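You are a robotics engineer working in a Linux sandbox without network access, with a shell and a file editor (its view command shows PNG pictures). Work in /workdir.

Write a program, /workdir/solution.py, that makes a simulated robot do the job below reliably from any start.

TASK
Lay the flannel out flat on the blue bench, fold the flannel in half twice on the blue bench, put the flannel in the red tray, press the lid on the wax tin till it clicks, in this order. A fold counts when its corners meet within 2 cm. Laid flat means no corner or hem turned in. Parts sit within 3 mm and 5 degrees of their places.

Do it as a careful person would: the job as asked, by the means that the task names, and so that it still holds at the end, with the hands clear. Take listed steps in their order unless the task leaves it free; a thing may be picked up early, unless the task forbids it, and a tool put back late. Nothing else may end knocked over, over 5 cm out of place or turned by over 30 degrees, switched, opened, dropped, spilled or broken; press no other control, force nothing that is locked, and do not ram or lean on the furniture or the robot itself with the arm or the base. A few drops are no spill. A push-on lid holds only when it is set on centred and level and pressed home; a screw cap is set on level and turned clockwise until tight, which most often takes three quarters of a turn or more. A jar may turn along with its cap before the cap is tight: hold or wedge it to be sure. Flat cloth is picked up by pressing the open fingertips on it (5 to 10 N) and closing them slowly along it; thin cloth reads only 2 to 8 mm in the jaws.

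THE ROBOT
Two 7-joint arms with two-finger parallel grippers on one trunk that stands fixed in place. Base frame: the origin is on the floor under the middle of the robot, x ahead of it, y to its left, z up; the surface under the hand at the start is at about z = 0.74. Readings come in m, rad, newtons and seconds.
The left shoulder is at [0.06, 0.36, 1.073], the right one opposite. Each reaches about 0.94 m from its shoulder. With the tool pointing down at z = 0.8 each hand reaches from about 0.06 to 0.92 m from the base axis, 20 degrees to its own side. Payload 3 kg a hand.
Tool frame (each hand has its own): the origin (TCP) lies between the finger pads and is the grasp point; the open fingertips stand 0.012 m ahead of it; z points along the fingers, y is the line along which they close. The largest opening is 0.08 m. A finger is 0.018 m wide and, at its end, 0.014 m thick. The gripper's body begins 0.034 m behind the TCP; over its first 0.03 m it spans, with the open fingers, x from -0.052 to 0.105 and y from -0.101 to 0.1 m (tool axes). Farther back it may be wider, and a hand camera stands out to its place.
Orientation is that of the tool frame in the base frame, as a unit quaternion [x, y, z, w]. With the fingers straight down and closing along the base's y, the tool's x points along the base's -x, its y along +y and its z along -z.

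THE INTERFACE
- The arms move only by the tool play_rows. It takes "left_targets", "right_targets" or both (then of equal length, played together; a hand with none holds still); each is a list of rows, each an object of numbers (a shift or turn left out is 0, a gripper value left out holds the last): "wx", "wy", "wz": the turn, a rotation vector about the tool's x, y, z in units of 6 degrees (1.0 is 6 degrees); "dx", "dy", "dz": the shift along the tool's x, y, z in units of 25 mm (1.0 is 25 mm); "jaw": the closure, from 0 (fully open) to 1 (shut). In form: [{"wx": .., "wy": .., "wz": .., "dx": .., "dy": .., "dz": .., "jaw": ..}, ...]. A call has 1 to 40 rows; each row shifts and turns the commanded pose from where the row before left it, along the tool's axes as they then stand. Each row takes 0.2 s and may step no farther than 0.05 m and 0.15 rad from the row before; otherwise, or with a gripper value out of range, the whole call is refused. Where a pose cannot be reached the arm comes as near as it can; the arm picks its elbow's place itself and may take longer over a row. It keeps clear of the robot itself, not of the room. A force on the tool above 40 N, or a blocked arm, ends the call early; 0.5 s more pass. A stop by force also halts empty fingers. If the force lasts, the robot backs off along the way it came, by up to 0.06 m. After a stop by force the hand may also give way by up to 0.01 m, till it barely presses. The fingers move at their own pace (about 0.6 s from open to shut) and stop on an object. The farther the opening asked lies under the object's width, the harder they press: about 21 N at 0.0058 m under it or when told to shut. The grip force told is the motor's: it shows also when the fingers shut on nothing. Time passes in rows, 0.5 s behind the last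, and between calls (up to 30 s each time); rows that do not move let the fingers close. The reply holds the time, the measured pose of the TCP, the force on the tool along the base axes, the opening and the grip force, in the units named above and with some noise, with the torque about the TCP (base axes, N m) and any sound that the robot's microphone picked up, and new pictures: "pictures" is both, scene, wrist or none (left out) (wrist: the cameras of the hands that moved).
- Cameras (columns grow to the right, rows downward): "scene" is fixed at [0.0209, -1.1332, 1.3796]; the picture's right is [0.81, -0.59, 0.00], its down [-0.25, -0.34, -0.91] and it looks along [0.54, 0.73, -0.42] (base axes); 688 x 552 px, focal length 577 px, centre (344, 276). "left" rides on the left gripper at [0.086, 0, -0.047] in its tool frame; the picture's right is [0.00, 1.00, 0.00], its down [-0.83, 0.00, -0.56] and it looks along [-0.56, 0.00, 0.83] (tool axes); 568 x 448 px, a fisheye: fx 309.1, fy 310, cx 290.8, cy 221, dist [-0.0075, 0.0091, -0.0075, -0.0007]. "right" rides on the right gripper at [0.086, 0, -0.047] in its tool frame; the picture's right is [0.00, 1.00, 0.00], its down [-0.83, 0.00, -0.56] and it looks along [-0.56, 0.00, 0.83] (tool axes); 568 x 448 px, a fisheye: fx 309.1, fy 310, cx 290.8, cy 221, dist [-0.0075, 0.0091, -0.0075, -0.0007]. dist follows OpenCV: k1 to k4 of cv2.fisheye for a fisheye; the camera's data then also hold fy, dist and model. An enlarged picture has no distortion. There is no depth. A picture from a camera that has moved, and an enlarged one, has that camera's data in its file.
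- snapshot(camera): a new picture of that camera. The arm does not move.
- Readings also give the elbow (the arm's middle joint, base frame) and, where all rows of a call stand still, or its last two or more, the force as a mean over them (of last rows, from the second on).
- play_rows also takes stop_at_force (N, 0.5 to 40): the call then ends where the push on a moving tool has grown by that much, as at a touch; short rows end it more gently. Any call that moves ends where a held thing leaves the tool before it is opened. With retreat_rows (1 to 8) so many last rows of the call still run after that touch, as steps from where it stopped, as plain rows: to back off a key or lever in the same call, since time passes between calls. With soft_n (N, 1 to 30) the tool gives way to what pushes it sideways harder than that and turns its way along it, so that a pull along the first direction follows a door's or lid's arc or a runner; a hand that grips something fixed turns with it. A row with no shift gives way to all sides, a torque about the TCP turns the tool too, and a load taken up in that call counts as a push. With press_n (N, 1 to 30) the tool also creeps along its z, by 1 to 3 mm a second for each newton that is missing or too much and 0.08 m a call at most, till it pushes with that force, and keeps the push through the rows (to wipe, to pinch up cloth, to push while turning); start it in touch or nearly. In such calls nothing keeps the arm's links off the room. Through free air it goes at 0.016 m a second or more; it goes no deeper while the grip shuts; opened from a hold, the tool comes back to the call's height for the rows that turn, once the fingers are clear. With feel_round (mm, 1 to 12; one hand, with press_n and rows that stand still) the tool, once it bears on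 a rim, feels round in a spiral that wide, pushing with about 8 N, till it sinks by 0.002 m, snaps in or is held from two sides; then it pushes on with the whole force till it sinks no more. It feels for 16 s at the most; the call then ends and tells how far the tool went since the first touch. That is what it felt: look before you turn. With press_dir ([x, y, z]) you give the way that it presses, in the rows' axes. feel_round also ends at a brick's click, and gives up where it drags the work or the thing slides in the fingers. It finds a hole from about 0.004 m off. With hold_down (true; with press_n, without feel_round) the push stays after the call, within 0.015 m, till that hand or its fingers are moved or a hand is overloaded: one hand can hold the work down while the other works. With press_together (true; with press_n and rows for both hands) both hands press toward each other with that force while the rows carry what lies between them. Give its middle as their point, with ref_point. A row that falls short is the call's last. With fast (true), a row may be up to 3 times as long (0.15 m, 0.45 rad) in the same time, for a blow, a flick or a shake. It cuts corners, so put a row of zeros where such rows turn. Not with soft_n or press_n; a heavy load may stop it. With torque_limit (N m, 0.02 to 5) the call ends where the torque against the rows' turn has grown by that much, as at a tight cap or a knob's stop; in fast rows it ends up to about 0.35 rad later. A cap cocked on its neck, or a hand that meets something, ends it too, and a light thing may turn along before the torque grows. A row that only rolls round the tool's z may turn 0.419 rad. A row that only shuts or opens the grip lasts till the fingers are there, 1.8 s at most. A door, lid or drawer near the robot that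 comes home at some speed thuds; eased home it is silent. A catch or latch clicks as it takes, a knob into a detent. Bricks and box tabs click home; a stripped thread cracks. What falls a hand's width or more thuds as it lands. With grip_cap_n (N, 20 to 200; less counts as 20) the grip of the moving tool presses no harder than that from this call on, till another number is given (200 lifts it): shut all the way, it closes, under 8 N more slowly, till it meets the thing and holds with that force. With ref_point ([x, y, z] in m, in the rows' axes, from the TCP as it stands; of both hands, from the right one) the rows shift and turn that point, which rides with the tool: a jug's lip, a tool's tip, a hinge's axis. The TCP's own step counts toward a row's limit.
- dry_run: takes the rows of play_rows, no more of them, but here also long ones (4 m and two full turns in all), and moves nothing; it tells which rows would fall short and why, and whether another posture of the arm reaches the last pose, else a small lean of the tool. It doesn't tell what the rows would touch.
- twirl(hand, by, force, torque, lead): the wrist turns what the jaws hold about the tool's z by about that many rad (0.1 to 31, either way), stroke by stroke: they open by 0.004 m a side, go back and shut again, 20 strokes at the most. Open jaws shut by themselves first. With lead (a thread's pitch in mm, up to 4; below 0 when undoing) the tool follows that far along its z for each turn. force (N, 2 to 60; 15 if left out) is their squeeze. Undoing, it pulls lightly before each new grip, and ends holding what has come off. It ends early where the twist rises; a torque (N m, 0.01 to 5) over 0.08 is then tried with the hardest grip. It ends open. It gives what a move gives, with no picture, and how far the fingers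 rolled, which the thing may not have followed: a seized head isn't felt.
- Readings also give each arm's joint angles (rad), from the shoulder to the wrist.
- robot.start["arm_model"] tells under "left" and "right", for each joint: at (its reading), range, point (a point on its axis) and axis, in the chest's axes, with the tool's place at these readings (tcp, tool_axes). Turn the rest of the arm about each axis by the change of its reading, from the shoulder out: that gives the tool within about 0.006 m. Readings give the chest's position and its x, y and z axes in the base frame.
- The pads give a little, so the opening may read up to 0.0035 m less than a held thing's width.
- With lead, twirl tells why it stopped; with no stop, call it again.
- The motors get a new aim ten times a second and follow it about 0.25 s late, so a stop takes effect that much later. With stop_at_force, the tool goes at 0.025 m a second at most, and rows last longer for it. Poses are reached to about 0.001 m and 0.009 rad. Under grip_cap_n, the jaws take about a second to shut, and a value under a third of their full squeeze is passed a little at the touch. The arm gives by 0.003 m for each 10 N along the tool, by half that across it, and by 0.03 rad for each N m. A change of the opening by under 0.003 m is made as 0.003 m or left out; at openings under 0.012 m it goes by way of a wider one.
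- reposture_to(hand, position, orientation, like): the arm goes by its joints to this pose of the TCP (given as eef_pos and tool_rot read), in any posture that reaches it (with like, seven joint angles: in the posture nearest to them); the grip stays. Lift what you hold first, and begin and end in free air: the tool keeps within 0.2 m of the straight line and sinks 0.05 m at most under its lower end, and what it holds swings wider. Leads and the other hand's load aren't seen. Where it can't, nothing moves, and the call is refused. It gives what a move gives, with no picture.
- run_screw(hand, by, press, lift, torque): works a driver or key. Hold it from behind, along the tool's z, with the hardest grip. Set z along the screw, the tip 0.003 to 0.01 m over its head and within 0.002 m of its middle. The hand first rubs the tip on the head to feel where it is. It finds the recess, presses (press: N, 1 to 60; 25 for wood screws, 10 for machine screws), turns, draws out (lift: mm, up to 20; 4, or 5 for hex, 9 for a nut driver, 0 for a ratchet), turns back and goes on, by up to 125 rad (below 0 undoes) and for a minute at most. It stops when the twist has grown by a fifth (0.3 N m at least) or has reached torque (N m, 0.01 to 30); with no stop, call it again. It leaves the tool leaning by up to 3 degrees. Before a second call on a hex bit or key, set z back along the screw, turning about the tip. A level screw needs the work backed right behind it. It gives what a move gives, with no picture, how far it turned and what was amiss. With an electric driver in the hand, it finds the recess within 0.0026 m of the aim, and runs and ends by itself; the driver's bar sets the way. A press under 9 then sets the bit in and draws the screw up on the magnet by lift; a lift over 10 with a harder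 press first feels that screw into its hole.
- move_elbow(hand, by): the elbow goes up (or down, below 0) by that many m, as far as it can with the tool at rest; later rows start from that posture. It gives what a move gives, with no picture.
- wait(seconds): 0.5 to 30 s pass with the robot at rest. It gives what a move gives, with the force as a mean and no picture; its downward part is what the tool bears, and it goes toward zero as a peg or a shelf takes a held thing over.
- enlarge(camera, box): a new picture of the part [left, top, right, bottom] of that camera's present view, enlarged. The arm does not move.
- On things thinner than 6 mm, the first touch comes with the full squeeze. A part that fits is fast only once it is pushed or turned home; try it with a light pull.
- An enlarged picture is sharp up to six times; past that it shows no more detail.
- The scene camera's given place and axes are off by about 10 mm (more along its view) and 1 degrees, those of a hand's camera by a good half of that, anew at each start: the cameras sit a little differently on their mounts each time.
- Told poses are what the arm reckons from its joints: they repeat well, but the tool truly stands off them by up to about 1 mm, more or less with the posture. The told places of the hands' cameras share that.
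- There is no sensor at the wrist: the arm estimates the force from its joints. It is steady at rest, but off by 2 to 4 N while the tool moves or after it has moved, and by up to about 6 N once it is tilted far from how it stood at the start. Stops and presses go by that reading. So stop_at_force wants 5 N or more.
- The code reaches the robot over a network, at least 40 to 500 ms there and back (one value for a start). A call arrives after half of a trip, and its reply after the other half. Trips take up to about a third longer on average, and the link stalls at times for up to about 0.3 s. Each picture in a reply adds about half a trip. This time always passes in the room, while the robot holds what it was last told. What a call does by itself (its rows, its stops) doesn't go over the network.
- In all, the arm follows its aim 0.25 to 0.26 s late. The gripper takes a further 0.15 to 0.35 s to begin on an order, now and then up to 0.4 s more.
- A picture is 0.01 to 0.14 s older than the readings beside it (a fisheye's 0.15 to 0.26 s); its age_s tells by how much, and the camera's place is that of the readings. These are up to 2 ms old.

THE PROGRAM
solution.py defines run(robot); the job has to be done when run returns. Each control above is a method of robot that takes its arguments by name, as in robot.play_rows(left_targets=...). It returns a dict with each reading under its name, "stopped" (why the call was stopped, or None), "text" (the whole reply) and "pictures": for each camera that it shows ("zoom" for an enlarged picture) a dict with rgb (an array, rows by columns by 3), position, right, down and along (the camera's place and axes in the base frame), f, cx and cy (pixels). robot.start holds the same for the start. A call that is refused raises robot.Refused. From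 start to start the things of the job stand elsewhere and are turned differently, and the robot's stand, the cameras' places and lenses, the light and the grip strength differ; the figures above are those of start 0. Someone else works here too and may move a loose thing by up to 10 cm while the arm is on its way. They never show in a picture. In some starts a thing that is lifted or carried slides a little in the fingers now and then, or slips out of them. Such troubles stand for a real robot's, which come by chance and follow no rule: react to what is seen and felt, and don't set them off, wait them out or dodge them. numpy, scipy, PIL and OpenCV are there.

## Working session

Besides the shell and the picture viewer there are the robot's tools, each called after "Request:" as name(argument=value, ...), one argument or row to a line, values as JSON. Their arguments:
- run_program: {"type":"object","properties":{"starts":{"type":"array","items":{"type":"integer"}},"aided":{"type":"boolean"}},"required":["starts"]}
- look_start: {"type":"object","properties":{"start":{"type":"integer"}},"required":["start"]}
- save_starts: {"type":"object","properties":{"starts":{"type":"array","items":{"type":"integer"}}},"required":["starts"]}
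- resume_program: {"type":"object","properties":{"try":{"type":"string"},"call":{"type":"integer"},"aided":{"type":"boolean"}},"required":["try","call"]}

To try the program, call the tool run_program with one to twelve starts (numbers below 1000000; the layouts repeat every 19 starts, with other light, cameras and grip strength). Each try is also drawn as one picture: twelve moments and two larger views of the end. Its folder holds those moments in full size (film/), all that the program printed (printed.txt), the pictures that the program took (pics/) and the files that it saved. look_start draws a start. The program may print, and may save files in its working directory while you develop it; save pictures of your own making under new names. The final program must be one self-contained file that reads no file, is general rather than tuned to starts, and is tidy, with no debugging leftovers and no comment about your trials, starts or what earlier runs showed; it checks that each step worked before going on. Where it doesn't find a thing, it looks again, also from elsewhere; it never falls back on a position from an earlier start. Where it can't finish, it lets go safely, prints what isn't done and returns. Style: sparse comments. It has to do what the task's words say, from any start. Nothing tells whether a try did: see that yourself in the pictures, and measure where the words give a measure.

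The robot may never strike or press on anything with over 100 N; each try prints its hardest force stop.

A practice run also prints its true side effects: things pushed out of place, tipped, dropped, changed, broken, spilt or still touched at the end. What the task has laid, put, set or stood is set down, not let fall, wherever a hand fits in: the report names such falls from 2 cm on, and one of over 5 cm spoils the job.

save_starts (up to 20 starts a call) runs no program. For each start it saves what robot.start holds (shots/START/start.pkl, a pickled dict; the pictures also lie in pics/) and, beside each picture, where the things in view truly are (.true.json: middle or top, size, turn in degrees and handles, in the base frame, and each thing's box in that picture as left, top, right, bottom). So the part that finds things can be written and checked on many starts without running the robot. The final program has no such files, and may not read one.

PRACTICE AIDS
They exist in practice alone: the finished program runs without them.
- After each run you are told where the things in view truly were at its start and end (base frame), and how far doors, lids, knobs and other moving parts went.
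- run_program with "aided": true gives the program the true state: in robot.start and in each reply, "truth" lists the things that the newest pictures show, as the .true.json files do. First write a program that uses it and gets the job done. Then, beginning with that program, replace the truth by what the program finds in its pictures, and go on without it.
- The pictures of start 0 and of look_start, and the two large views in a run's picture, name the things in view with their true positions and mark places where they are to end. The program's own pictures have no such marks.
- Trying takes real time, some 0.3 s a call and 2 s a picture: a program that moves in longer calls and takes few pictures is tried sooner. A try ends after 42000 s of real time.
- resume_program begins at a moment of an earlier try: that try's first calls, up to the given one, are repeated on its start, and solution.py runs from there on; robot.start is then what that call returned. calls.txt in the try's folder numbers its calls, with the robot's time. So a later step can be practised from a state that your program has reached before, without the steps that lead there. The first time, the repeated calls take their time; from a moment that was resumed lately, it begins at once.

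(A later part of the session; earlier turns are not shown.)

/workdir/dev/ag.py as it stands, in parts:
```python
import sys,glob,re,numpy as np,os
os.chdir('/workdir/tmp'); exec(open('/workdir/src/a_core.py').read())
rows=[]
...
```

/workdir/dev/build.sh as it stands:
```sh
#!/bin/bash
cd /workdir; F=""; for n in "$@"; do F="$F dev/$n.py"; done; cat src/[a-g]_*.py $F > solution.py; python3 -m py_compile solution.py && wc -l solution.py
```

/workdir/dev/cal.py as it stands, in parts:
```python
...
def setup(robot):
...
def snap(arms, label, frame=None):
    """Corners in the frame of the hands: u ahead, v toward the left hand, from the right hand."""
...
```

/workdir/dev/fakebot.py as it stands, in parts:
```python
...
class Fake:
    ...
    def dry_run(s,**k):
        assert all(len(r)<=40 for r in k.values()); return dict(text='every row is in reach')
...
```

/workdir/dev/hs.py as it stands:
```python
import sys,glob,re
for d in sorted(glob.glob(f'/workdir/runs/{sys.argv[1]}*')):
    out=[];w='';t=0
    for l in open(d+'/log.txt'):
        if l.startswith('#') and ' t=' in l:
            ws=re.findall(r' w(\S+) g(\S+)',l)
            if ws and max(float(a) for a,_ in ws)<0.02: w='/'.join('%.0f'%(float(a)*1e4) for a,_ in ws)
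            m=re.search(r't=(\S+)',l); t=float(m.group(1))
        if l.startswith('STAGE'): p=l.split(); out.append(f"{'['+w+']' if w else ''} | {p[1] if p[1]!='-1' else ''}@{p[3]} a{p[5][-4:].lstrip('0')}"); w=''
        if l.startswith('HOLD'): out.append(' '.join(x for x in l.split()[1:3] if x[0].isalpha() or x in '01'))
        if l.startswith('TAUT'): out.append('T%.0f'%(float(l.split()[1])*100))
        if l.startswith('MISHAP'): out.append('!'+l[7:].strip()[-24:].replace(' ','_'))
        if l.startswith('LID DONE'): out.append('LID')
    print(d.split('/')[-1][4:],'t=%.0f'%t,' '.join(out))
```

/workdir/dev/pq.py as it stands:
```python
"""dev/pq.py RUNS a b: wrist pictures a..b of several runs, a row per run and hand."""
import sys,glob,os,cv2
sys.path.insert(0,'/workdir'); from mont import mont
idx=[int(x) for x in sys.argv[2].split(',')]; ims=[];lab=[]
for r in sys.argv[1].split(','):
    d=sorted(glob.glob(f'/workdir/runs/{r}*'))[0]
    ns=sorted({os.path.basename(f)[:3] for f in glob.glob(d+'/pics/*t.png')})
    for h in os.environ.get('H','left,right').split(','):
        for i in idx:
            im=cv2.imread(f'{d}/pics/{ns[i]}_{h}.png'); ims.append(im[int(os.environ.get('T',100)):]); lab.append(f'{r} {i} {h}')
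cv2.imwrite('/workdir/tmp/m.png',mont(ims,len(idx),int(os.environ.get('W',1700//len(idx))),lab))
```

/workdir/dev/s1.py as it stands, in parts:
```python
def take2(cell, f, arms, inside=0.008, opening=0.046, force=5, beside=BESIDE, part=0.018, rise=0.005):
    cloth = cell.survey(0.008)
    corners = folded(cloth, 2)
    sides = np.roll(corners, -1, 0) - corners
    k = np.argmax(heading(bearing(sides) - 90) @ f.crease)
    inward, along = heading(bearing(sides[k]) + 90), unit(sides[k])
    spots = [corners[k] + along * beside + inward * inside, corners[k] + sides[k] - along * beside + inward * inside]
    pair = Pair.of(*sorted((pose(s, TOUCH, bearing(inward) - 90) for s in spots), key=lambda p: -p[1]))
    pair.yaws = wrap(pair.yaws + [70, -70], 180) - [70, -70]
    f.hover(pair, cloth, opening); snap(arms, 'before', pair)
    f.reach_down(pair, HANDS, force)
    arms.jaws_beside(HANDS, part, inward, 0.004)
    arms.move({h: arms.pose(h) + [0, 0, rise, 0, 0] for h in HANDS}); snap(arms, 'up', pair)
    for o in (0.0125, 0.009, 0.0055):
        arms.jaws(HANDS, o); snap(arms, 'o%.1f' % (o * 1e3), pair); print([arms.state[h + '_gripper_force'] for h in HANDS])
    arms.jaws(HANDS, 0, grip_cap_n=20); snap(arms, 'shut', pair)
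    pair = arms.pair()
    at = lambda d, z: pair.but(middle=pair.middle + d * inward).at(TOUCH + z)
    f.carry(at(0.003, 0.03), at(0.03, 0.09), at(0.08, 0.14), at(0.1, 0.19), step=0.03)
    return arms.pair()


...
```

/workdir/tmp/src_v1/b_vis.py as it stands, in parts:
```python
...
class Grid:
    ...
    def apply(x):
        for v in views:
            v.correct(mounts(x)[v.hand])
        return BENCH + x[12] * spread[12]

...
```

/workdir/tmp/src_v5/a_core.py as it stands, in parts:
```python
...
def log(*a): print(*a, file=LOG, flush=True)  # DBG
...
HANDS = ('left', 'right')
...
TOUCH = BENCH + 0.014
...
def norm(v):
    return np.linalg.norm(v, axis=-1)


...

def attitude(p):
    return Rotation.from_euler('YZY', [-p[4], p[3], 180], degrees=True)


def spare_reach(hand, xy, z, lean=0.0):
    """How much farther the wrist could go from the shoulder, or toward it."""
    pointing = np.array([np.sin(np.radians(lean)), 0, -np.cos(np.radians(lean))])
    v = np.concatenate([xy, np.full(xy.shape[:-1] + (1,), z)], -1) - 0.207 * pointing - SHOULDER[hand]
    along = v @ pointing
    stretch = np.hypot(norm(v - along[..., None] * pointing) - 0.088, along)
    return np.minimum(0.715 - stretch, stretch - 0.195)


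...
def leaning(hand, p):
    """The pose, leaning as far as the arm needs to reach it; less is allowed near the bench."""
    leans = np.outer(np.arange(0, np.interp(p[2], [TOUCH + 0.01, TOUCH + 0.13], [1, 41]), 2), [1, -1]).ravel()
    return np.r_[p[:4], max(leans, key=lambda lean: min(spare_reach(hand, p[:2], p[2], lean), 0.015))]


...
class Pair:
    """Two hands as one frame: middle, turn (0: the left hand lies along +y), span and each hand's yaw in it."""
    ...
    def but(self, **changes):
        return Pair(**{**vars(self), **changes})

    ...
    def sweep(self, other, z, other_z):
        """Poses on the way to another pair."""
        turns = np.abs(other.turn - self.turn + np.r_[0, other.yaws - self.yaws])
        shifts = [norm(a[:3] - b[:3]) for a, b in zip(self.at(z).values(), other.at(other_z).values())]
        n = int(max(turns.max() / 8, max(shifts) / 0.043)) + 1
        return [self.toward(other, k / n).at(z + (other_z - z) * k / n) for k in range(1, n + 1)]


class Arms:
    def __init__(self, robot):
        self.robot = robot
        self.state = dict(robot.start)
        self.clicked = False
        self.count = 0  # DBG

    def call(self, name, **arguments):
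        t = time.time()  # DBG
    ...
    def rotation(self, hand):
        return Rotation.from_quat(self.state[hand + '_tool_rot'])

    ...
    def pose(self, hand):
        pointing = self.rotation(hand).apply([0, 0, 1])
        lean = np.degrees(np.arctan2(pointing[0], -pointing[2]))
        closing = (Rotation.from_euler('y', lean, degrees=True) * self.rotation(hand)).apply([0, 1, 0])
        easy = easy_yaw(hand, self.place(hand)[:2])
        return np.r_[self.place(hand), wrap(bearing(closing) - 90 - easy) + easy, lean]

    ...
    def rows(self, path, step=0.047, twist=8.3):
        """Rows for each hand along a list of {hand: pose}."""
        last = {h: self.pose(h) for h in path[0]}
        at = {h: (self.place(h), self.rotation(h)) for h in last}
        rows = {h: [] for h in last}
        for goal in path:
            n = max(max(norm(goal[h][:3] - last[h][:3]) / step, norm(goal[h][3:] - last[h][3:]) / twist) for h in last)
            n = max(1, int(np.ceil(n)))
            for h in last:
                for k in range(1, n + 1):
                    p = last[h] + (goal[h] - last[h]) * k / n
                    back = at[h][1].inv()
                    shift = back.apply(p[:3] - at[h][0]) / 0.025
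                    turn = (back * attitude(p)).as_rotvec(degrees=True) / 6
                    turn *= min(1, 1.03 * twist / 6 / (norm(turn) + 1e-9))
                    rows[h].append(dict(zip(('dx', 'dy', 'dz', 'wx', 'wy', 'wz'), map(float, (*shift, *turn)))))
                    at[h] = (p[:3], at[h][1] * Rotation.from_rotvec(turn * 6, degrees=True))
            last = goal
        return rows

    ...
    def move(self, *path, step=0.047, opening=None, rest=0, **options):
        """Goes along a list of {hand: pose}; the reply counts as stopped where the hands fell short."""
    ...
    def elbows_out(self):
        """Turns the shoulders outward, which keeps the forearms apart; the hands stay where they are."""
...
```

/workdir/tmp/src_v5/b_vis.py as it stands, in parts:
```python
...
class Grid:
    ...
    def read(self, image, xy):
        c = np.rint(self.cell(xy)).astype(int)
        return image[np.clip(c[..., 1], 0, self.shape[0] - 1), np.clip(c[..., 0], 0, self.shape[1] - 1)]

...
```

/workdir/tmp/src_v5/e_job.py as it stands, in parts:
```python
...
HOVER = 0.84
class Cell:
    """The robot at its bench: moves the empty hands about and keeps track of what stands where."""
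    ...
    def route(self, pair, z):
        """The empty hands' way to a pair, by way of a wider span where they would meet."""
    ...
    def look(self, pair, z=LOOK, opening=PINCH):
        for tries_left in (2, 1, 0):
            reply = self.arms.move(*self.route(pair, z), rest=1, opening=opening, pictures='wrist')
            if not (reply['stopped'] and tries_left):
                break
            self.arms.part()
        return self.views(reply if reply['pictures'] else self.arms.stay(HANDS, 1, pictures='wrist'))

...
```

View /workdir/tmp/m.png

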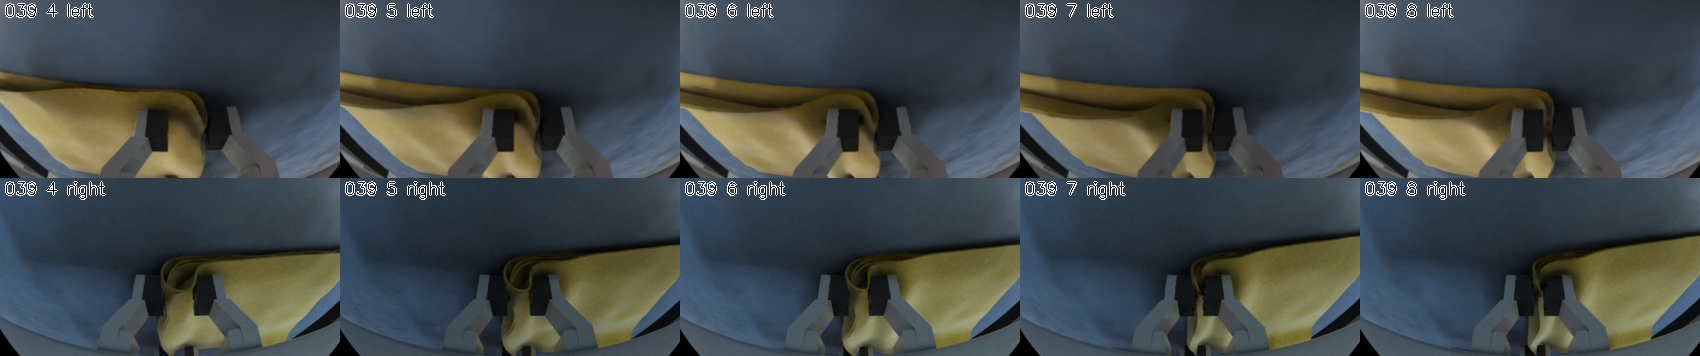

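```bash
cd /workdir; cat > dev/v2.py <<'E'
def run(robot):
    cell, f, arms = setup(robot)
    pair = take2(cell, f, arms, inside=0.005, part=0.018, rise=0.012); snap(arms, 'hang')
E
sed -i 's/for o in (0.0125, 0.009, 0.0055):/for o in (0.0105,):/' dev/s1.py; dev/build.sh cal s1 v2
```

```text
1692 solution.py
```

Request:
resume_program(
  try="035_start38",
  call=107,
  aided=true,
)

```text
start 38: the program ran to its end; ended at 253 s after 15 calls; force stops 0; side effects: bf flannel is still touched; picture: runs/040_start38/film.png
truly, at the start (base frame, m): flannel middle [0.463, -0.04, 0.761], its own corners [[0.476, -0.032, 0.741], [0.558, -0.106, 0.741], [0.484, -0.158, 0.741], [0.381, 0.052, 0.742]], 31% lying open; blue bench top [0.598, -0.15, 0.74], turned -90.0 degrees; red tray top [0.45, 0.28, 0.744], turned -90.0 degrees; wax tin middle [0.358, -0.33, 0.753], turned -133.0 degrees; wax tin lid middle [0.617, -0.331, 0.746], turned -179.0 degrees; red tray middle [0.45, 0.28, 0.755], turned -90.0 degrees
truly, at the end (base frame, m): flannel middle [0.39, -0.029, 0.862], its own corners [[0.405, -0.123, 0.804], [0.417, -0.097, 0.781], [0.418, -0.103, 0.777], [0.41, -0.097, 0.781]], 8% lying open; blue bench top [0.598, -0.15, 0.74], turned -90.0 degrees; red tray top [0.45, 0.28, 0.744], turned -90.0 degrees; wax tin middle [0.358, -0.33, 0.753], turned -133.0 degrees; wax tin lid middle [0.617, -0.331, 0.746], turned -179.0 degrees; red tray middle [0.45, 0.28, 0.755], turned -90.0 degrees
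state 035_start38@107 226.1 226.1
before w 45.1 45.1 z 86 85 gap 11.8 u [-160. -156. -162. -162.] v [-12.  -6. -12.  -6.] z [10.  1.  2.  9.]
up     w 17.8 16.5 z 13 13 gap 11.7 u [-158. -153. -159. -159.] v [-15.  -7. -13.  -8.] z [9. 1. 2. 8.]
o10.5  w 11.0 9.7 z 13 13 gap 14.9 u [-149. -152. -158. -158.] v [-23. -11. -16. -10.] z [ 9.  1.  2. 10.]
[0.2, 3.9]
shut   w 4.4 5.5 z 14 14 gap 14.0 u [-141. -143. -148. -147.] v [-26. -16. -22. -15.] z [11.  1.  2. 10.]
hang   w 4.2 5.5 z 190 189 gap 31.5 u [-10.  -2.  -3. -10.] v [-32. -11. -17.  -9.] z [63. 41. 37. 41.]
```

```bash
cd /workdir; T=150 python3 dev/pq.py 040 4,5,6,7
```

```text
(no output)
```

View /workdir/tmp/m.png

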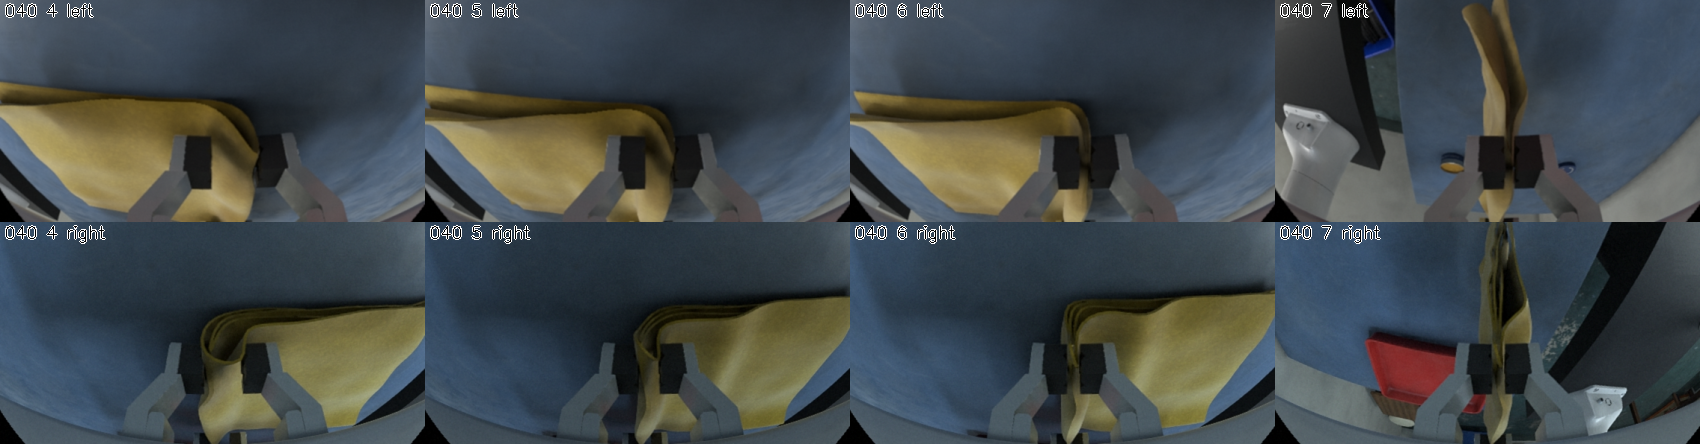

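```bash
cd /workdir; for d in runs/02[6-9]_* runs/03[0-4]_*; do echo $d; grep -E "^(hang|laid|open|free|half|iron|z20|z8|z3|push|end)" $d/printed.txt | cut -c1-130; done; for s in 38 43 47; do grep -A22 "^LAYERS" runs/035_start$s/log.txt | grep TRUE | head -3 | cut -c1-140; echo; done
```

```text
runs/026_start32
runs/027_start32
end w 44.8 44.6 z 326.3 326.0 maxgap 41.7 [[592, -254, 741], [571, -261, 741], [594, -253, 743], [607, -240, 743]]
runs/028_start32
end w 45.4 44.8 z 326.0 326.1 maxgap 28.6 [[584, -259, 742], [571, -265, 741], [596, -259, 742], [597, -253, 741]]
runs/029_start32
hang   w 4.3 4.3 z 175 175 gap 30.1 u [-12. -13.   9. -13.] v [-10. -19. -17.   1.] z [36. 44. 43. 33.]
laid   w 4.3 4.3 z 12 14 gap 22.9 u [122. 107. 129. 128.] v [-16. -26. -25. -17.] z [2. 1. 5. 3.]
end    w 45.4 44.6 z 326 326 gap 23.9 u [123. 109. 126. 129.] v [-15. -26. -18. -13.] z [2. 1. 5. 3.]
runs/030_start32
hang   w 4.3 4.3 z 175 174 gap 26.0 u [10.  7. 33. 11.] v [ -6. -14. -13.  -4.] z [31. 41. 41. 31.]
z20    w 4.3 4.3 z 19 21 gap 22.6 u [163. 148. 170. 168.] v [-20. -28. -24. -19.] z [2. 1. 4. 2.]
z8     w 4.6 4.6 z 9 12 gap 26.2 u [147. 128. 154. 153.] v [-16. -22. -20. -14.] z [1. 1. 3. 1.]
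z3     w 4.6 4.9 z 3 8 gap 25.3 u [130. 111. 136. 135.] v [-15. -22. -19. -14.] z [1. 1. 3. 1.]
open   w 30.2 30.5 z 2 3 gap 25.6 u [125. 107. 132. 131.] v [-20. -27. -22. -18.] z [1. 1. 3. 1.]
push   w 30.2 30.2 z 5 3 gap 25.4 u [113.  94. 119. 118.] v [-22. -29. -25. -21.] z [1. 1. 3. 1.]
push   w 30.2 30.2 z 5 5 gap 25.6 u [105.  87. 112. 111.] v [-23. -30. -25. -21.] z [1. 1. 3. 1.]
end    w 45.1 45.1 z 327 327 gap 24.7 u [106.  88. 112. 111.] v [-23. -30. -25. -21.] z [1. 1. 3. 1.]
runs/031_start32
hang   w 4.1 4.3 z 175 175 gap 22.1 u [-6. -8. 13. -5.] v [-12. -22. -18.  -8.] z [34. 45. 42. 34.]
laid   w 4.1 4.3 z 49 50 gap 21.5 u [149. 135. 154. 155.] v [-18. -25. -25. -17.] z [1. 1. 3. 1.]
open   w 30.0 30.2 z 49 50 gap 21.6 u [149. 136. 157. 156.] v [-17. -25. -23. -17.] z [1. 1. 3. 2.]
end    w 45.1 45.4 z 327 326 gap 22.0 u [149. 136. 157. 156.] v [-17. -25. -23. -16.] z [2. 1. 4. 2.]
runs/032_start32
laid   w 4.3 4.6 z 13 13 gap 102.5 u [125.  48. 131. 131.] v [-13.  36. -24. -14.] z [1. 1. 5. 3.]
free   w 34.8 35.1 z 45 45 gap 103.2 u [127.  48. 134. 134.] v [-13.  34. -23. -13.] z [1. 1. 4. 3.]
half   w 0.0 0.0 z 14 14 gap 101.8 u [127.  48. 133. 133.] v [-13.  34. -22. -13.] z [1. 1. 4. 3.]
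iron   w 0.0 0.0 z 3 3 gap 96.7 u [127.  48. 125. 133.] v [-12.  34. -22. -12.] z [1. 1. 3. 2.]
end    w 44.6 45.1 z 327 325 gap 96.7 u [127.  48. 125. 133.] v [-12.  34. -22. -12.] z [1. 1. 3. 2.]
runs/033_start32
hang   w 4.3 4.3 z 208 209 gap 31.4 u [-247. -249. -224. -248.] v [-13. -22. -20.  -3.] z [70. 79. 78. 67.]
laid   w 4.3 4.3 z 12 15 gap 21.5 u [-129. -129. -111. -130.] v [-22. -22. -27. -17.] z [3. 4. 1. 1.]
free   w 35.4 35.4 z 46 44 gap 20.6 u [-129. -129. -111. -129.] v [-22. -22. -27. -17.] z [3. 4. 1. 1.]
iron   w 0.0 0.0 z 3 3 gap 21.1 u [-129. -123. -111. -129.] v [-21. -25. -27. -16.] z [3. 5. 1. 1.]
end    w 45.1 45.1 z 327 326 gap 21.1 u [-129. -123. -111. -129.] v [-22. -25. -27. -16.] z [3. 5. 1. 1.]
runs/034_start32
hang   w 4.3 4.9 z 210 209 gap 9.7 u [-237. -241. -232. -236.] v [ -9. -13. -16. -10.] z [76. 79. 77. 75.]
laid   w 4.3 4.9 z 13 14 gap 8.7 u [-125. -128. -121. -123.] v [-19. -20. -21. -19.] z [4. 6. 1. 2.]
free   w 35.4 35.1 z 45 45 gap 8.3 u [-126. -129. -122. -124.] v [-19. -19. -21. -19.] z [4. 5. 1. 2.]
iron   w 0.0 0.0 z 3 4 gap 5.7 u [-125. -126. -122. -124.] v [-19. -20. -21. -19.] z [4. 5. 1. 2.]
end    w 45.1 45.1 z 326 326 gap 5.7 u [-125. -126. -122. -124.] v [-19. -20. -21. -19.] z [4. 5. 1. 2.]
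    TRUE [[0.211, -0.127, 0.818], [0.222, -0.112, 0.818], [0.222, -0.127, 0.817], [0.214, -0.117, 0.818]] 0.08 0.983
    TRUE [[0.347, -0.112, 0.749], [0.356, -0.103, 0.741], [0.352, -0.111, 0.742], [0.35, -0.106, 0.747]] 0.23 0.788
    TRUE [[0.356, -0.112, 0.75], [0.359, -0.105, 0.741], [0.354, -0.112, 0.742], [0.353, -0.107, 0.749]] 0.27 0.759

    TRUE [[0.262, -0.19, 0.818], [0.292, -0.186, 0.827], [0.281, -0.181, 0.816], [0.267, -0.182, 0.816]] 0.07 0.983
    TRUE [[0.4, -0.18, 0.746], [0.412, -0.173, 0.741], [0.407, -0.178, 0.743], [0.403, -0.175, 0.744]] 0.22 0.788
    TRUE [[0.404, -0.177, 0.749], [0.412, -0.173, 0.742], [0.407, -0.177, 0.744], [0.403, -0.174, 0.746]] 0.26 0.755

    TRUE [[0.287, -0.171, 0.8], [0.331, -0.175, 0.802], [0.328, -0.169, 0.796], [0.323, -0.154, 0.803]] 0.08 0.967
    TRUE [[0.411, -0.176, 0.75], [0.425, -0.18, 0.741], [0.417, -0.178, 0.741], [0.414, -0.171, 0.743]] 0.25 0.771
    TRUE [[0.422, -0.173, 0.751], [0.427, -0.18, 0.741], [0.419, -0.178, 0.742], [0.418, -0.17, 0.744]] 0.27 0.758
```

```bash
cd /workdir; ls runs/034_start32/pics | grep -c left.png; T=100 python3 dev/pq.py 034,033 -6,-5,-4,-3
```

```text
12
```

View /workdir/tmp/m.png

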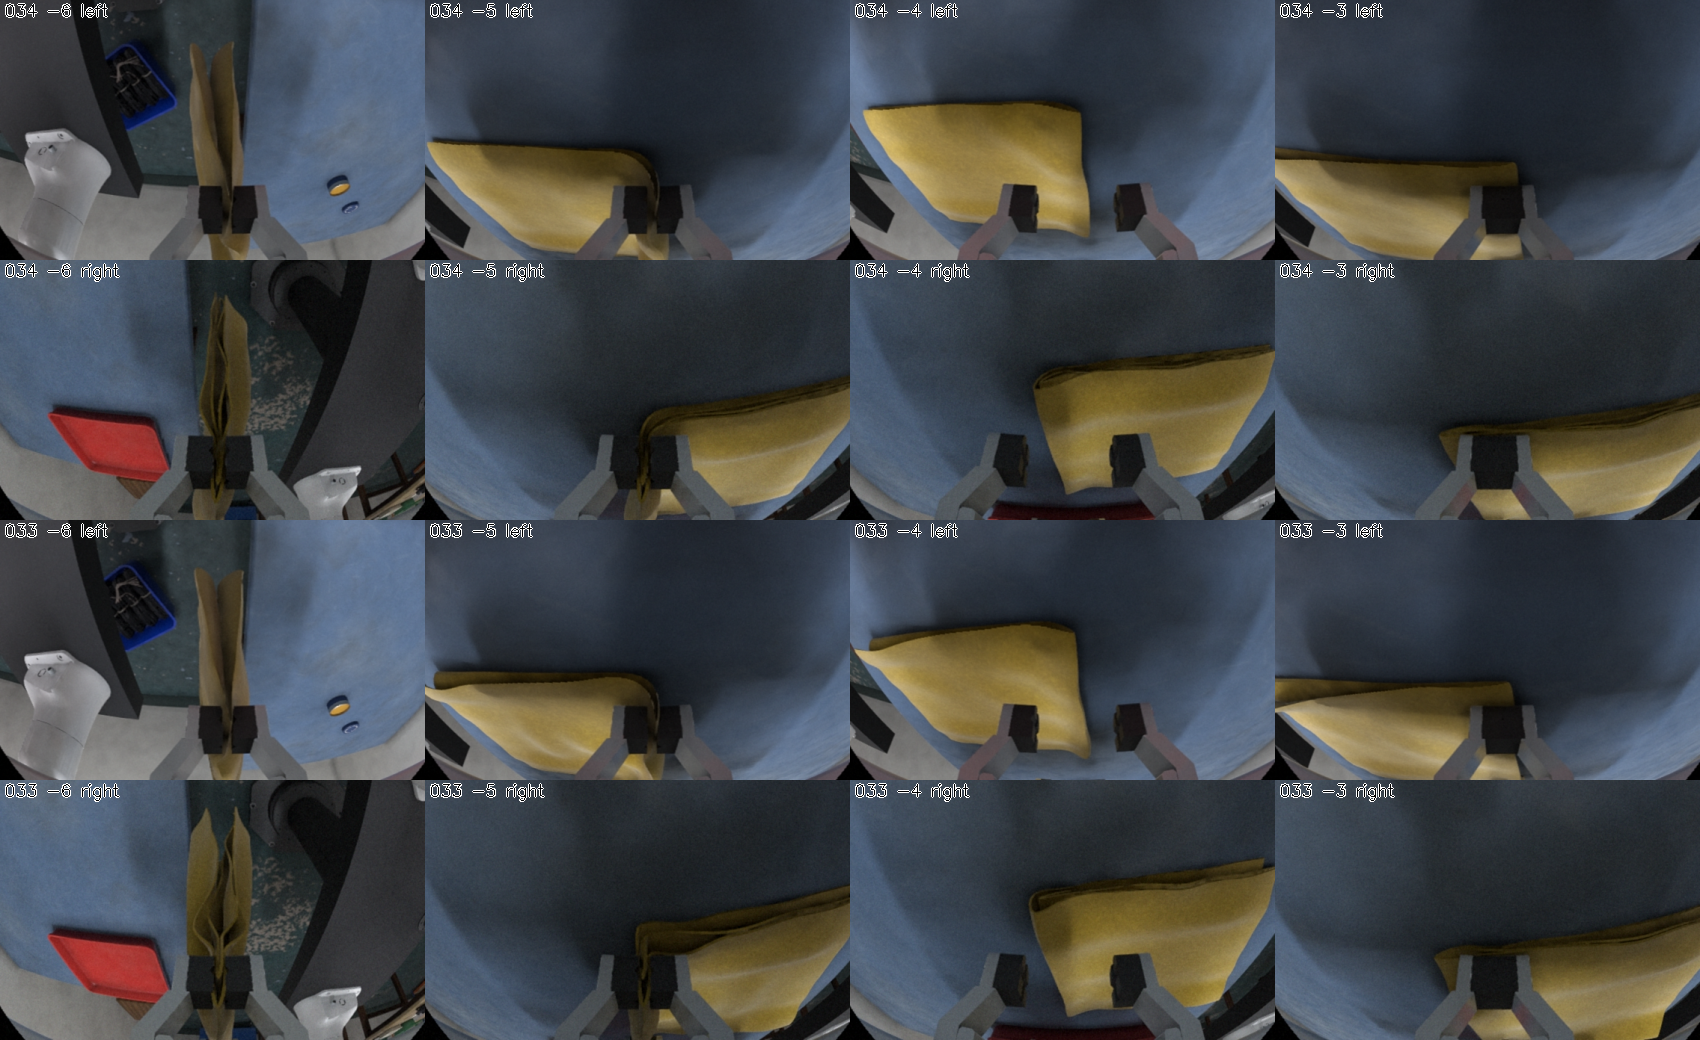

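```bash
cd /workdir; for s in 45 55; do echo == $s; grep -B3 -A22 "^HOLD fold 1" runs/035_start$s/log.txt | grep -v TRUE | tail -27 | grep -E "dry|HOLD|SITE|stop=[^N]|MISHAP|TEXT|\] \[" | cut -c1-420; done; for s in 40 56; do echo == $s; grep -A9 "^STAGE 1" runs/035_start$s/log.txt | head -10 | cut -c1-300; done
```

```text
== 45
#193 dry 23 right hand would fall short: row 20, 21, 22, 23 (row 20: joint 4 at its end (1 is at the shoulder); short by 0.01 m and 0.0 rad; another posture of the arm reaches the last pose)
#194 dry 22 every row is in reach
HOLD fold 1 [ 0.5409 -0.0832] -19.585100573159735 to [ 0.518 -0.108] -6
#195 play_rows t=413.9 real=6.6 stop=None l:[   0.5657   -0.019     0.8399 -109.284     0.0663] F[-0.3, -0.9, 1.0] w0.0452 g0.0 r:[ 0.5182 -0.1472  0.8402 70.4628 -0.1597] F[-0.9, 1.9, 3.0] w0.0452 g0.0 [ 0.1  0.7  0.6  1.9 -0.5  0.8 -0.9] [-0.3  0.4  0.7  2.4 -0.5  0.5 -0.5]
#213 play_rows t=440.7 real=9.2 stop=None l:[  0.2635  -0.0147   0.9644 -95.6763   0.085 ] F[-0.4, -1.5, -0.8] w0.0036 g21.8 r:[ 0.2489 -0.1487  0.9624 83.9998  0.1703] F[1.0, 0.1, 2.6] w0.0044 g22.2 [-1.1  0.4  2.1  2.6 -0.4  0.8 -0.3] [ 0.2 -0.9  0.7  3.   0.7  1.  -1.1]
== 55
#140 dry 23 right hand would fall short: row 23 (row 23: the arm would meet the other arm; short by 0.005 m and 0.0 rad; another posture of the arm reaches the last pose)
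#141 dry 23 every row is in reach
HOLD fold 1 [ 0.493 -0.032] -20.38616936088232 to [ 0.47  -0.018] 6
#142 play_rows t=306.6 real=9.3 stop=None l:[   0.5163    0.0327    0.8384 -110.5224   -0.1306] F[-0.3, 0.2, 0.2] w0.045 g0.0 r:[ 0.4684 -0.0958  0.8402 69.4784 -0.4494] F[1.6, -1.0, 3.6] w0.0453 g0.1 [-0.2  0.6  0.8  2.1 -0.7  0.7 -0.8] [-0.1  0.3  0.7  2.4 -0.4  0.5 -0.3]
#159 play_rows t=339.8 real=11.2 stop=None l:[  0.2008   0.0212   0.9627 -83.8387   0.2297] F[0.1, 0.7, 0.6] w0.0043 g20.0 r:[ 0.2156 -0.1138  0.9643 95.8383 -0.247 ] F[0.9, 0.2, 2.7] w0.0047 g18.5 [-1.1  0.6  2.2  2.7 -0.7  0.9  0.2] [ 0.4 -0.8  0.7  3.   0.6  1.  -1.1]
== 40
STAGE 1 call 154 area 0.50
SITE -0.819 [ 0.512 -0.084] 0 1 0.137 room 0.051 0.12 spare 0.203 0.13 gap 0.006 0.006
#155 dry 23 right hand would fall short: row 22 (row 22: the arm would meet the other arm; short by 0.025 m and 0.0 rad; another posture of the arm reaches the last pose)
#156 dry 23 right hand would fall short: row 20, 21, 22, 23 (row 20: joint 4 at its end (1 is at the shoulder); short by 0.011 m and 0.017 rad; another posture of the arm reaches the last pose)
#157 dry 23 right hand would fall short: row 22, 23 (row 22: the arm would meet the other arm; short by 0.025 m and 0.0 rad; another posture of the arm reaches the last pose)
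#158 dry 12 every row is in reach
HOLD hem  (array([ 0.4177, -0.0819]), array([0.3406, 0.9402])) (array([ 0.6445, -0.168 ]), array([0.3502, 0.9367])) 69.20194821415103 0.24256406689069643 [-89.1136  90.3009]
STATE 10 call 158 area 0.50 [(95, 1.6, 0.1, (161, 332)), (111, 1.1, 0.2, False), (89, 1.0, 0.23, (153, 333)), (81, 2.2, 0.09, (332, 160))]
#159 play_rows t=333.7 real=9.3 stop=None l:[  0.4179  -0.083    0.8391 -19.8101   0.1129] F[1.0, -0.5, 0.4] w0.0454 g0.1 r:[  0.6433  -0.1683   0.84   159.6056   0.0925] F[-0.5, 0.3, -0.5] w0.0454 g0.1 [ 0.3  0.5  0.6  2.1 -0.5  0.6  0.9] [-0.4  0.7  0.8  1.9 -0.7  0.8 -2. ]
    TRUE [[0.686, -0.209, 0.742], [0.37, -0.095, 0.741], [0.366, -0.099, 0.742], [0.678, -0.212, 0.757]] 0.51 0.757
== 56
STAGE 1 call 112 area 0.51
SITE -0.744 [ 0.462 -0.018] 0 1 0.139 room 0.051 0.104 spare 0.218 0.126 gap 0.006 0.006
#113 dry 23 left hand would fall short: row 20 (row 20: the arm would meet the other arm; short by 0.012 m and 0.0 rad; another posture of the arm reaches the last pose)
#114 dry 23 left hand would fall short: row 20 (row 20: the arm would meet the other arm; short by 0.024 m and 0.0 rad; another posture of the arm reaches the last pose)
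#115 dry 23 right hand would fall short: row 23 (row 23: the arm would meet the other arm; short by 0.029 m and 0.0 rad; another posture of the arm reaches the last pose)
#116 dry 12 every row is in reach
HOLD whole  (array([ 0.3741, -0.0294]), array([0.3426, 0.9395])) (array([ 0.6135, -0.1153]), array([0.3854, 0.9228])) 70.25569928545477 0.2543868794169794 [-90.2917  87.0761]
STATE 7 call 116 area 0.51 [(98, 1.1, 0.36, (159, 336)), (99, 1.2, 0.12, (334, 157)), (86, 1.2, 0.12, (156, 336)), (83, 2.2, 0.11, (336, 160))]
#117 play_rows t=244.2 real=8.2 stop=None l:[  0.3725  -0.0305   0.8398 -20.0359  -0.0199] F[-1.2, 0.2, 0.2] w0.0451 g0.0 r:[  0.6127  -0.1162   0.8381 157.4024  -0.0449] F[0.6, 0.4, 0.3] w0.0449 g0.0 [-1.2 -0.5  2.2  2.3  0.8  0.6  0. ] [-0.4  0.7  0.8  2.  -0.8  0.8 -1.9]
    TRUE [[0.64, -0.155, 0.741], [0.326, -0.041, 0.741], [0.324, -0.041, 0.752], [0.632, -0.157, 0.755]] 0.51 0.756
```

```bash
cd /workdir; python3 - <<'E'
s=open('src/a_core.py').read()
s=s.replace("return np.minimum(0.715 - stretch, stretch - 0.195)","return np.minimum(0.715 - stretch, (stretch - 0.195) / 3)")
s=s.replace("np.interp(p[2], [TOUCH + 0.01, TOUCH + 0.13], [1, 41])","np.interp(p[2] - TOUCH, [0.01, 0.04, 0.13], [1, 21, 41])")
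s=s.replace("""        self.clicked = False
        self.count""","""        self.clicked = False
        # Tilts both hands toward their cameras, which keeps the wrists apart over a narrow span.
        self.splay = 0.0
        self.count""")
s=s.replace("""        pointing = self.rotation(hand).apply([0, 0, 1])
        lean = np.degrees(np.arctan2(pointing[0], -pointing[2]))
        closing = (Rotation.from_euler('y', lean, degrees=True) * self.rotation(hand)).apply([0, 1, 0])
""","""        upright = self.rotation(hand) * Rotation.from_euler('y', self.splay, degrees=True)
        pointing = upright.apply([0, 0, 1])
        lean = np.degrees(np.arctan2(pointing[0], -pointing[2]))
        closing = (Rotation.from_euler('y', lean, degrees=True) * upright).apply([0, 1, 0])
""")
s=s.replace("""def attitude(p):
    return Rotation.from_euler('YZY', [-p[4], p[3], 180], degrees=True)""","""def attitude(p, splay):
    return Rotation.from_euler('YZY', [-p[4], p[3], 180 - splay], degrees=True)""")
s=s.replace("(back * attitude(p))","(back * attitude(p, self.splay))")
open('src/a_core.py','w').write(s)
E
grep -n "attitude" dev/fakebot.py dev/fake.py | head
cat > dev/k1.py <<'E'
def run(robot):
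    cell = Cell(robot); arms = cell.arms
    for mid in ((0.495, -0.03),):
        arms.splay = 0
        cell.look(Pair(mid, 0, 0.3, [-90, 90])); arms.elbows_out()
        for splay in (0, 4, 8):
            arms.splay = splay
            arms.move(*cell.route(Pair(mid, -20, 0.145, [-90, 90]), HOVER))
            print('splay', splay, [np.round(arms.state[h + '_joint angles'], 1) for h in HANDS], arms.rotation('left').apply([0, 0, 1]).round(2))
            for span in (0.135, 0.148):
                for edge in (0.26, 0.31, 0.36):
                    out = []
                    for y in (0.0, -0.05, -0.11):
                        pair = Pair(mid, -20, span, [-90, 90])
                        at = lambda x, z: pair.but(middle=[edge + x, y], turn=0).at(TOUCH + z)
                        path = [pair.at(TOUCH + 0.2)] + pair.sweep(pair.but(middle=[edge - 0.04, y], turn=0), TOUCH + 0.2, TOUCH + 0.19)
                        path += [at(-0.04, z) for z in (0.15, 0.11, 0.07, 0.04)] + [at(-0.01, 0.025)] + [at(x, 0.013) for x in np.arange(0.03, 0.2, 0.04)]
                        rows = arms.rows([{h: leaning(h, p) for h, p in g.items()} for g in path], 1.0, 170)
                        t = robot.dry_run(**{h + '_targets': r for h, r in rows.items()})['text']
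                        out.append('ok' if 'fall short' not in t else '%s/%d' % (t[t.find('(row') + 1:].split(';')[0][:28], len(path)) + t[t.find('short by') + 8:][:6])
                    print('  span', span, 'edge', edge, out)
E
dev/build.sh k1
```

```text
1654 solution.py
```

Request:
run_program(
  starts=[0],
)

```text
start 0: the program ran to its end; ended at 18 s after 60 calls; force stops 0; side effects: none; picture: runs/041_start0/film.png
truly, at the start (base frame, m): flannel middle [0.463, -0.04, 0.761], its own corners [[0.476, -0.032, 0.741], [0.558, -0.106, 0.741], [0.484, -0.158, 0.741], [0.381, 0.051, 0.742]], 31% lying open; blue bench top [0.597, -0.15, 0.74], turned -90.0 degrees; red tray top [0.45, 0.28, 0.744], turned -90.0 degrees; wax tin middle [0.358, -0.33, 0.753], turned -133.0 degrees; wax tin lid middle [0.617, -0.331, 0.746], turned -179.0 degrees; red tray middle [0.45, 0.28, 0.755], turned -90.0 degrees
truly, at the end (base frame, m): flannel middle [0.463, -0.04, 0.761], its own corners [[0.476, -0.032, 0.741], [0.558, -0.106, 0.741], [0.484, -0.158, 0.741], [0.381, 0.051, 0.742]], 31% lying open; blue bench top [0.597, -0.15, 0.74], turned -90.0 degrees; red tray top [0.45, 0.28, 0.744], turned -90.0 degrees; wax tin middle [0.358, -0.33, 0.753], turned -133.0 degrees; wax tin lid middle [0.617, -0.331, 0.746], turned -179.0 degrees; red tray middle [0.45, 0.28, 0.755], turned -90.0 degrees
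splay 0 [array([-0. ,  0.5,  0.6,  2.2, -0.5,  0.6, -1. ]), array([-0.1,  0.3,  0.6,  2.4, -0.4,  0.5, -0.4])] [ 0.  0. -1.]
  span 0.135 edge 0.26 ['ok', 'ok', 'row 9: the arm would meet th/19 0.036']
  span 0.135 edge 0.31 ['ok', 'ok', 'row 9: the arm would meet th/18 0.011']
  span 0.135 edge 0.36 ['ok', 'ok', 'ok']
  span 0.148 edge 0.26 ['ok', 'ok', 'row 9: the arm would meet th/19 0.006']
  span 0.148 edge 0.31 ['ok', 'ok', 'row 9: the arm would meet th/18 0.011']
  span 0.148 edge 0.36 ['ok', 'ok', 'ok']
splay 4 [array([-0.1,  0.5,  0.6,  2.2, -0.4,  0.6, -1. ]), array([-0.2,  0.3,  0.7,  2.5, -0.4,  0.4, -0.4])] [-0.02 -0.06 -1.  ]
  span 0.135 edge 0.26 ['ok', 'ok', 'ok']
  span 0.135 edge 0.31 ['ok', 'ok', 'ok']
  span 0.135 edge 0.36 ['ok', 'ok', 'ok']
  span 0.148 edge 0.26 ['ok', 'ok', 'ok']
  span 0.148 edge 0.31 ['ok', 'ok', 'ok']
  span 0.148 edge 0.36 ['ok', 'ok', 'ok']
splay 8 [array([-0.1,  0.5,  0.7,  2.2, -0.4,  0.5, -1.1]), array([-0.2,  0.3,  0.7,  2.5, -0.4,  0.3, -0.4])] [-0.04 -0.13 -0.99]
  span 0.135 edge 0.26 ['ok', 'ok', 'ok']
  span 0.135 edge 0.31 ['ok', 'ok', 'ok']
  span 0.135 edge 0.36 ['ok', 'ok', 'ok']
  span 0.148 edge 0.26 ['ok', 'ok', 'ok']
  span 0.148 edge 0.31 ['ok', 'ok', 'ok']
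  span 0.148 edge 0.36 ['ok', 'ok', 'ok']
```

```bash
cd /workdir; cat > dev/f1.py <<'E'
"""First folds: true corners before (flat), hanging, laid, after."""
import sys,re,glob,numpy as np
np.set_printoptions(suppress=True,linewidth=200)
for d in sorted(glob.glob(f'/workdir/runs/{sys.argv[1]}*')):
    L=open(d+'/log.txt').read().splitlines(); true=None
    for i,l in enumerate(L):
        if 'TRUE' in l: true=np.array(eval(re.search(r'\[\[.*\]\]',l).group(0)))
        if l.startswith('SHAPE'): shape=l
        if l.startswith('STATE'): num=l.split()[1]
        if l.startswith('HOLD fold 0'):
            q=np.array(eval(re.search(r'\[\[.*\]\]',shape).group(0)))
            off=np.linalg.norm(q[:,None]-true[:,:2],axis=2).min(0)*1e3
            T=[]; out=''; w=''
            for m in L[i+1:]:
                if m.startswith('STAGE'): out+='->'+m.split()[1]; break
                if m.startswith('SHAPE 1'): s2=m[m.find('stray'):m.find('skew')]
                if m.startswith('MISHAP'): out+=m[7:30]
                if 'TRUE' in m: T.append(np.array(eval(re.search(r'\[\[.*\]\]',m).group(0))))
            def pairs(t):
                return min(([(t[a]-t[b]),(t[c]-t[e])] for a,b,c,e in ((0,1,2,3),(0,2,1,3),(0,3,1,2))),key=lambda p:np.linalg.norm(p))
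            print(d.split('/')[-1][:3]+'_'+d.split('start')[1],'d'+num,'flat off',off.round(),'z',((true[:,2]-.74)*1e3).round(),shape[shape.find('stray'):shape.find('skew')],'|',*[(np.linalg.norm(pairs(t),axis=1)*1e3).round() for t in T[1:4]],'z',((T[-1][:,2]-.74)*1e3).round(),s2,out)
E
python3 dev/f1.py 035; python3 dev/hs.py 035 | cut -c1-260
```

```text
035_38 d4 flat off [2. 4. 2. 5.] z [1. 1. 1. 8.] stray 0.0076 blunt 0.0081  | [16.  7.] [10.  6.] [9. 5.] z [5. 3. 1. 3.] stray 0.0022 blunt 0.0025  ->1
035_38 d13 flat off [10.  1.  2.  9.] z [1. 3. 4. 1.] stray 0.0105 blunt 0.0099  | [10. 18.] [ 9. 17.] [ 8. 18.] z [ 2.  3. 12. 11.] stray 0.0082 blunt 0.0081  ->1
035_40 d9 flat off [4. 3. 4. 4.] z [ 1.  1.  1. 14.] stray 0.0056 blunt 0.0058  | [27.  4.] [18.  7.] [17.  6.] z [ 2.  1.  2. 17.] stray 0.0070 blunt 0.0097  ->1
035_40 d11 flat off [2. 1. 6. 6.] z [ 1.  1.  1. 14.] stray 0.0065 blunt 0.0088  | [28.  4.] [16.  7.] [16.  6.] z [ 1.  1.  3. 16.] stray 0.0048 blunt 0.0060  ->1
035_42 d10 flat off [ 2. 17.  2.  1.] z [ 9.  1. 10.  1.] stray 0.0070 blunt 0.0084  | [ 8. 13.] [6. 9.] [6. 7.] z [ 1.  8. 10.  1.] stray 0.0064 blunt 0.0084  ->1
035_43 d5 flat off [1. 7. 1. 4.] z [5. 3. 3. 1.] stray 0.0053 blunt 0.0072  | [ 7. 15.] [ 9. 14.] [ 9. 14.] z [4. 9. 1. 1.] stray 0.0041 blunt 0.0053  ->1
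035_44 d6 flat off [3. 4. 4. 5.] z [ 1.  3. 16.  4.] stray 0.0046 blunt 0.0064  | [16. 22.] [10. 16.] [10. 16.] z [ 1.  1. 17.  6.] stray 0.0048 blunt 0.0065  ->1
035_44 d14 flat off [ 1. 23.  6.  1.] z [3. 1. 1. 1.] stray 0.0088 blunt 0.0126  | [ 2. 13.] [ 7. 15.] [ 7. 16.] z [ 3. 15.  7.  3.] stray 0.0048 blunt 0.0065  
035_45 d11 flat off [ 5. 12.  2.  1.] z [ 7. 13.  1.  1.] stray 0.0069 blunt 0.0098  | [23.  5.] [27.  7.] [27.  7.] z [8. 1. 3. 1.] stray 0.0043 blunt 0.0053  ->1
035_47 d6 flat off [6. 5. 2. 8.] z [12.  1.  1. 14.] stray 0.0051 blunt 0.0055  | [57. 10.] [81. 11.] [74.  7.] z [7. 3. 1. 1.] stray 0.0089 blunt 0.0053  ->1
035_47 d12 flat off [ 4. 13.  3.  6.] z [ 3. 12.  1.  7.] stray 0.0076 blunt 0.0106  | [20. 25.] [12. 28.] [12. 27.] z [ 1.  2.  1. 10.] stray 0.0067 blunt 0.0060  ->1
035_52 d6 flat off [1. 6. 5. 7.] z [ 1. 12.  2.  1.] stray 0.0039 blunt 0.0029  | [ 8. 49.] [11. 27.] [10. 25.] z [ 3. 14.  2.  1.] stray 0.0043 blunt 0.0054  ->1
035_55 d8 flat off [ 1. 10.  3. 11.] z [11. 12.  1. 12.] stray 0.0063 blunt 0.0089  | [29. 30.] [17. 28.] [17. 28.] z [ 1. 14.  1.  1.] stray 0.0049 blunt 0.0069  ->1
035_56 d6 flat off [ 4.  5. 10.  3.] z [ 7.  3. 11. 10.] stray 0.0097 blunt 0.0051  | [19. 31.] [17. 10.] [16. 11.] z [ 1.  1. 12. 15.] stray 0.0057 blunt 0.0071  ->1
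035_56 d9 flat off [4. 5. 8. 1.] z [3. 1. 9. 5.] stray 0.0073 blunt 0.0038  | [11. 20.] [ 8. 11.] [10. 10.] z [ 1.  1. 11.  9.] stray 0.0042 blunt 0.0048  ->1
035_56 d13 flat off [2. 1. 6. 2.] z [5. 1. 7. 6.] stray 0.0034 blunt 0.0042  | [15. 18.] [12. 14.] [ 9. 13.] z [ 6.  1.  1. 11.] stray 0.0046 blunt 0.0045  ->1
start38 t=578  | @5 a.29 rim T24 [24/24] | @20 a.66 whole T24 [125/128] | @45 a.94 whole again T24 [132/130] | 0@64 a1.01 fold 0 [26/26] | 1@81 a.50 fold 1 [44/48] | 2@107 a.26 stow  | @122 a.27 rim T18 [24/26] | @137 a.31 rim T39 [26/22] | @153 a.47 hem T19 [
start39 t=187  | @5 a.33 rim T27 [18/31] | @20 a.51 rim T35 [27/27] | @35 a.40 rim !the_flannel_has_moved  | @39 a.40 rim !the_flannel_has_moved  | @42 a.40 rim !the_flannel_has_moved  | @45 a.40 rim !the_flannel_has_moved  | @48 a.40 rim !the_flannel_has_move
start40 t=503  | @5 a.26 rim T31 [54/29] | @20 a.42 rim T40 [25/25] | @36 a.43 hem T17 [126/130] | @57 a.39 hem !a_pinch_has_missed [0/25] | @68 a.41 hem !a_pinch_has_missed [0/133] | @79 a.42 rim T25 [25/25] | @96 a.64 hem T14 [133/130] | @117 a.87 whole T25 
start41 t=454  | @4 a.25 rim !and_has_lost_the_flannel [0/26] | @17 a.21 shake right  | @31 a.16 shake right  | @42 a.18 shake right  | @54 a.16 shake right  | @66 a.21 rim T27 [19/19] | @81 a.49 rim T26 [22/33] | @97 a.46 shake right  | @108 a.20 shake right 
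start42 t=495  | @5 a.27 rim !a_pinch_has_missed [0/36] | @17 a.30 rim !an_arm_fell_short [26/42] | @32 a.26 rim T30 [36/44] | @48 a.35 rim T21 [26/40] | @66 a.59 rim T43 [25/26] | @83 a.50 hem T22 [130/127] | @101 a.99 hem !a_pinch_has_missed [23/0] | @112 a.
start43 t=545  | @5 a.28 rim !a_pinch_has_missed [27/0] | @16 a.30 rim T26 [27/27] | @31 a.65 hem T15 [140/125] | @52 a.88 hem T25 [132/133] | 0@71 a1.01 fold 0 [25/27] | 1@87 a.50 fold 1 [43/45] | 2@114 a.26 stow  | @129 a.26 rim !a_pinch_has_missed [0/25] | 
start44 t=573  | @5 a.29 rim T25 [18/32] | @19 a.59 rim !a_pinch_has_missed [29/0] | @31 a.55 rim T32 [43/23] | @47 a.42 rim T27 [23/22] | @62 a.76 hem T22 [124/124] | 0@81 a1.00 fold 0 [25/25] | 1@98 a.49 fold 1 [22/38] | @124 a.27 rim !a_pinch_has_missed [0/
start45 t=465  | @5 a.25 rim T19 [52/24] | @21 a.29 rim !and_has_lost_the_flannel [32/0] | @37 a.22 rim T29 [36/32] | @52 a.32 rim !a_pinch_has_missed [0/80] | @64 a.32 rim T20 [64/28] | @79 a.44 rim T23 [24/28] | @95 a.60 rim T26 [44/28] | @112 a.65 hem T22 [
start47 t=525  | @5 a.25 rim T18 [29/25] | @22 a.51 hem T18 [126/130] | @41 a.83 hem T25 [133/133] | @61 a1.00 wipe [0/0] | @72 a.93 whole T26 [126/130] | 0@91 a.98 fold 0 [25/25] | 1@110 a.49 fold 1 [36/50] | 2@136 a.26 stow  | @151 a.21 shake left  | @164 a.
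start52 t=481  | @5 a.22 rim T21 [19/25] | @21 a.44 rim T27 [25/22] | @36 a.72 hem T24 [129/130] | @58 a.97 wipe [0/0] | @69 a.90 whole T24 [133/133] | 0@90 a.98 fold 0 [24/25] | 1@106 a.50 fold 1 !_layer_has_stayed_behind [27/21] | @126 a.43 rim T32 !and_has_
start55 t=367  | @5 a.32 rim !a_pinch_has_missed [0/63] | @19 a.34 rim !a_pinch_has_missed [0/72] | @33 a.34 rim T21 [40/16] | @48 a.27 rim T23 [25/26] | @63 a.68 rim T26 [25/25] | @82 a.83 hem T26 [128/129] | @102 a.92 hem T24 [131/125] | 0@122 a1.02 fold 0 [
start56 t=576  | @5 a.30 rim !an_arm_fell_short [23/25] | @21 a.32 rim T26 [25/39] | @37 a.50 hem T16 [133/129] | @58 a.80 whole T24 [133/126] | @76 a.90 whole T25 [133/131] | 0@96 a1.00 fold 0 [25/25] | 1@112 a.51 whole T26 [124/122] | @134 a.93 hem T25 [133/
```

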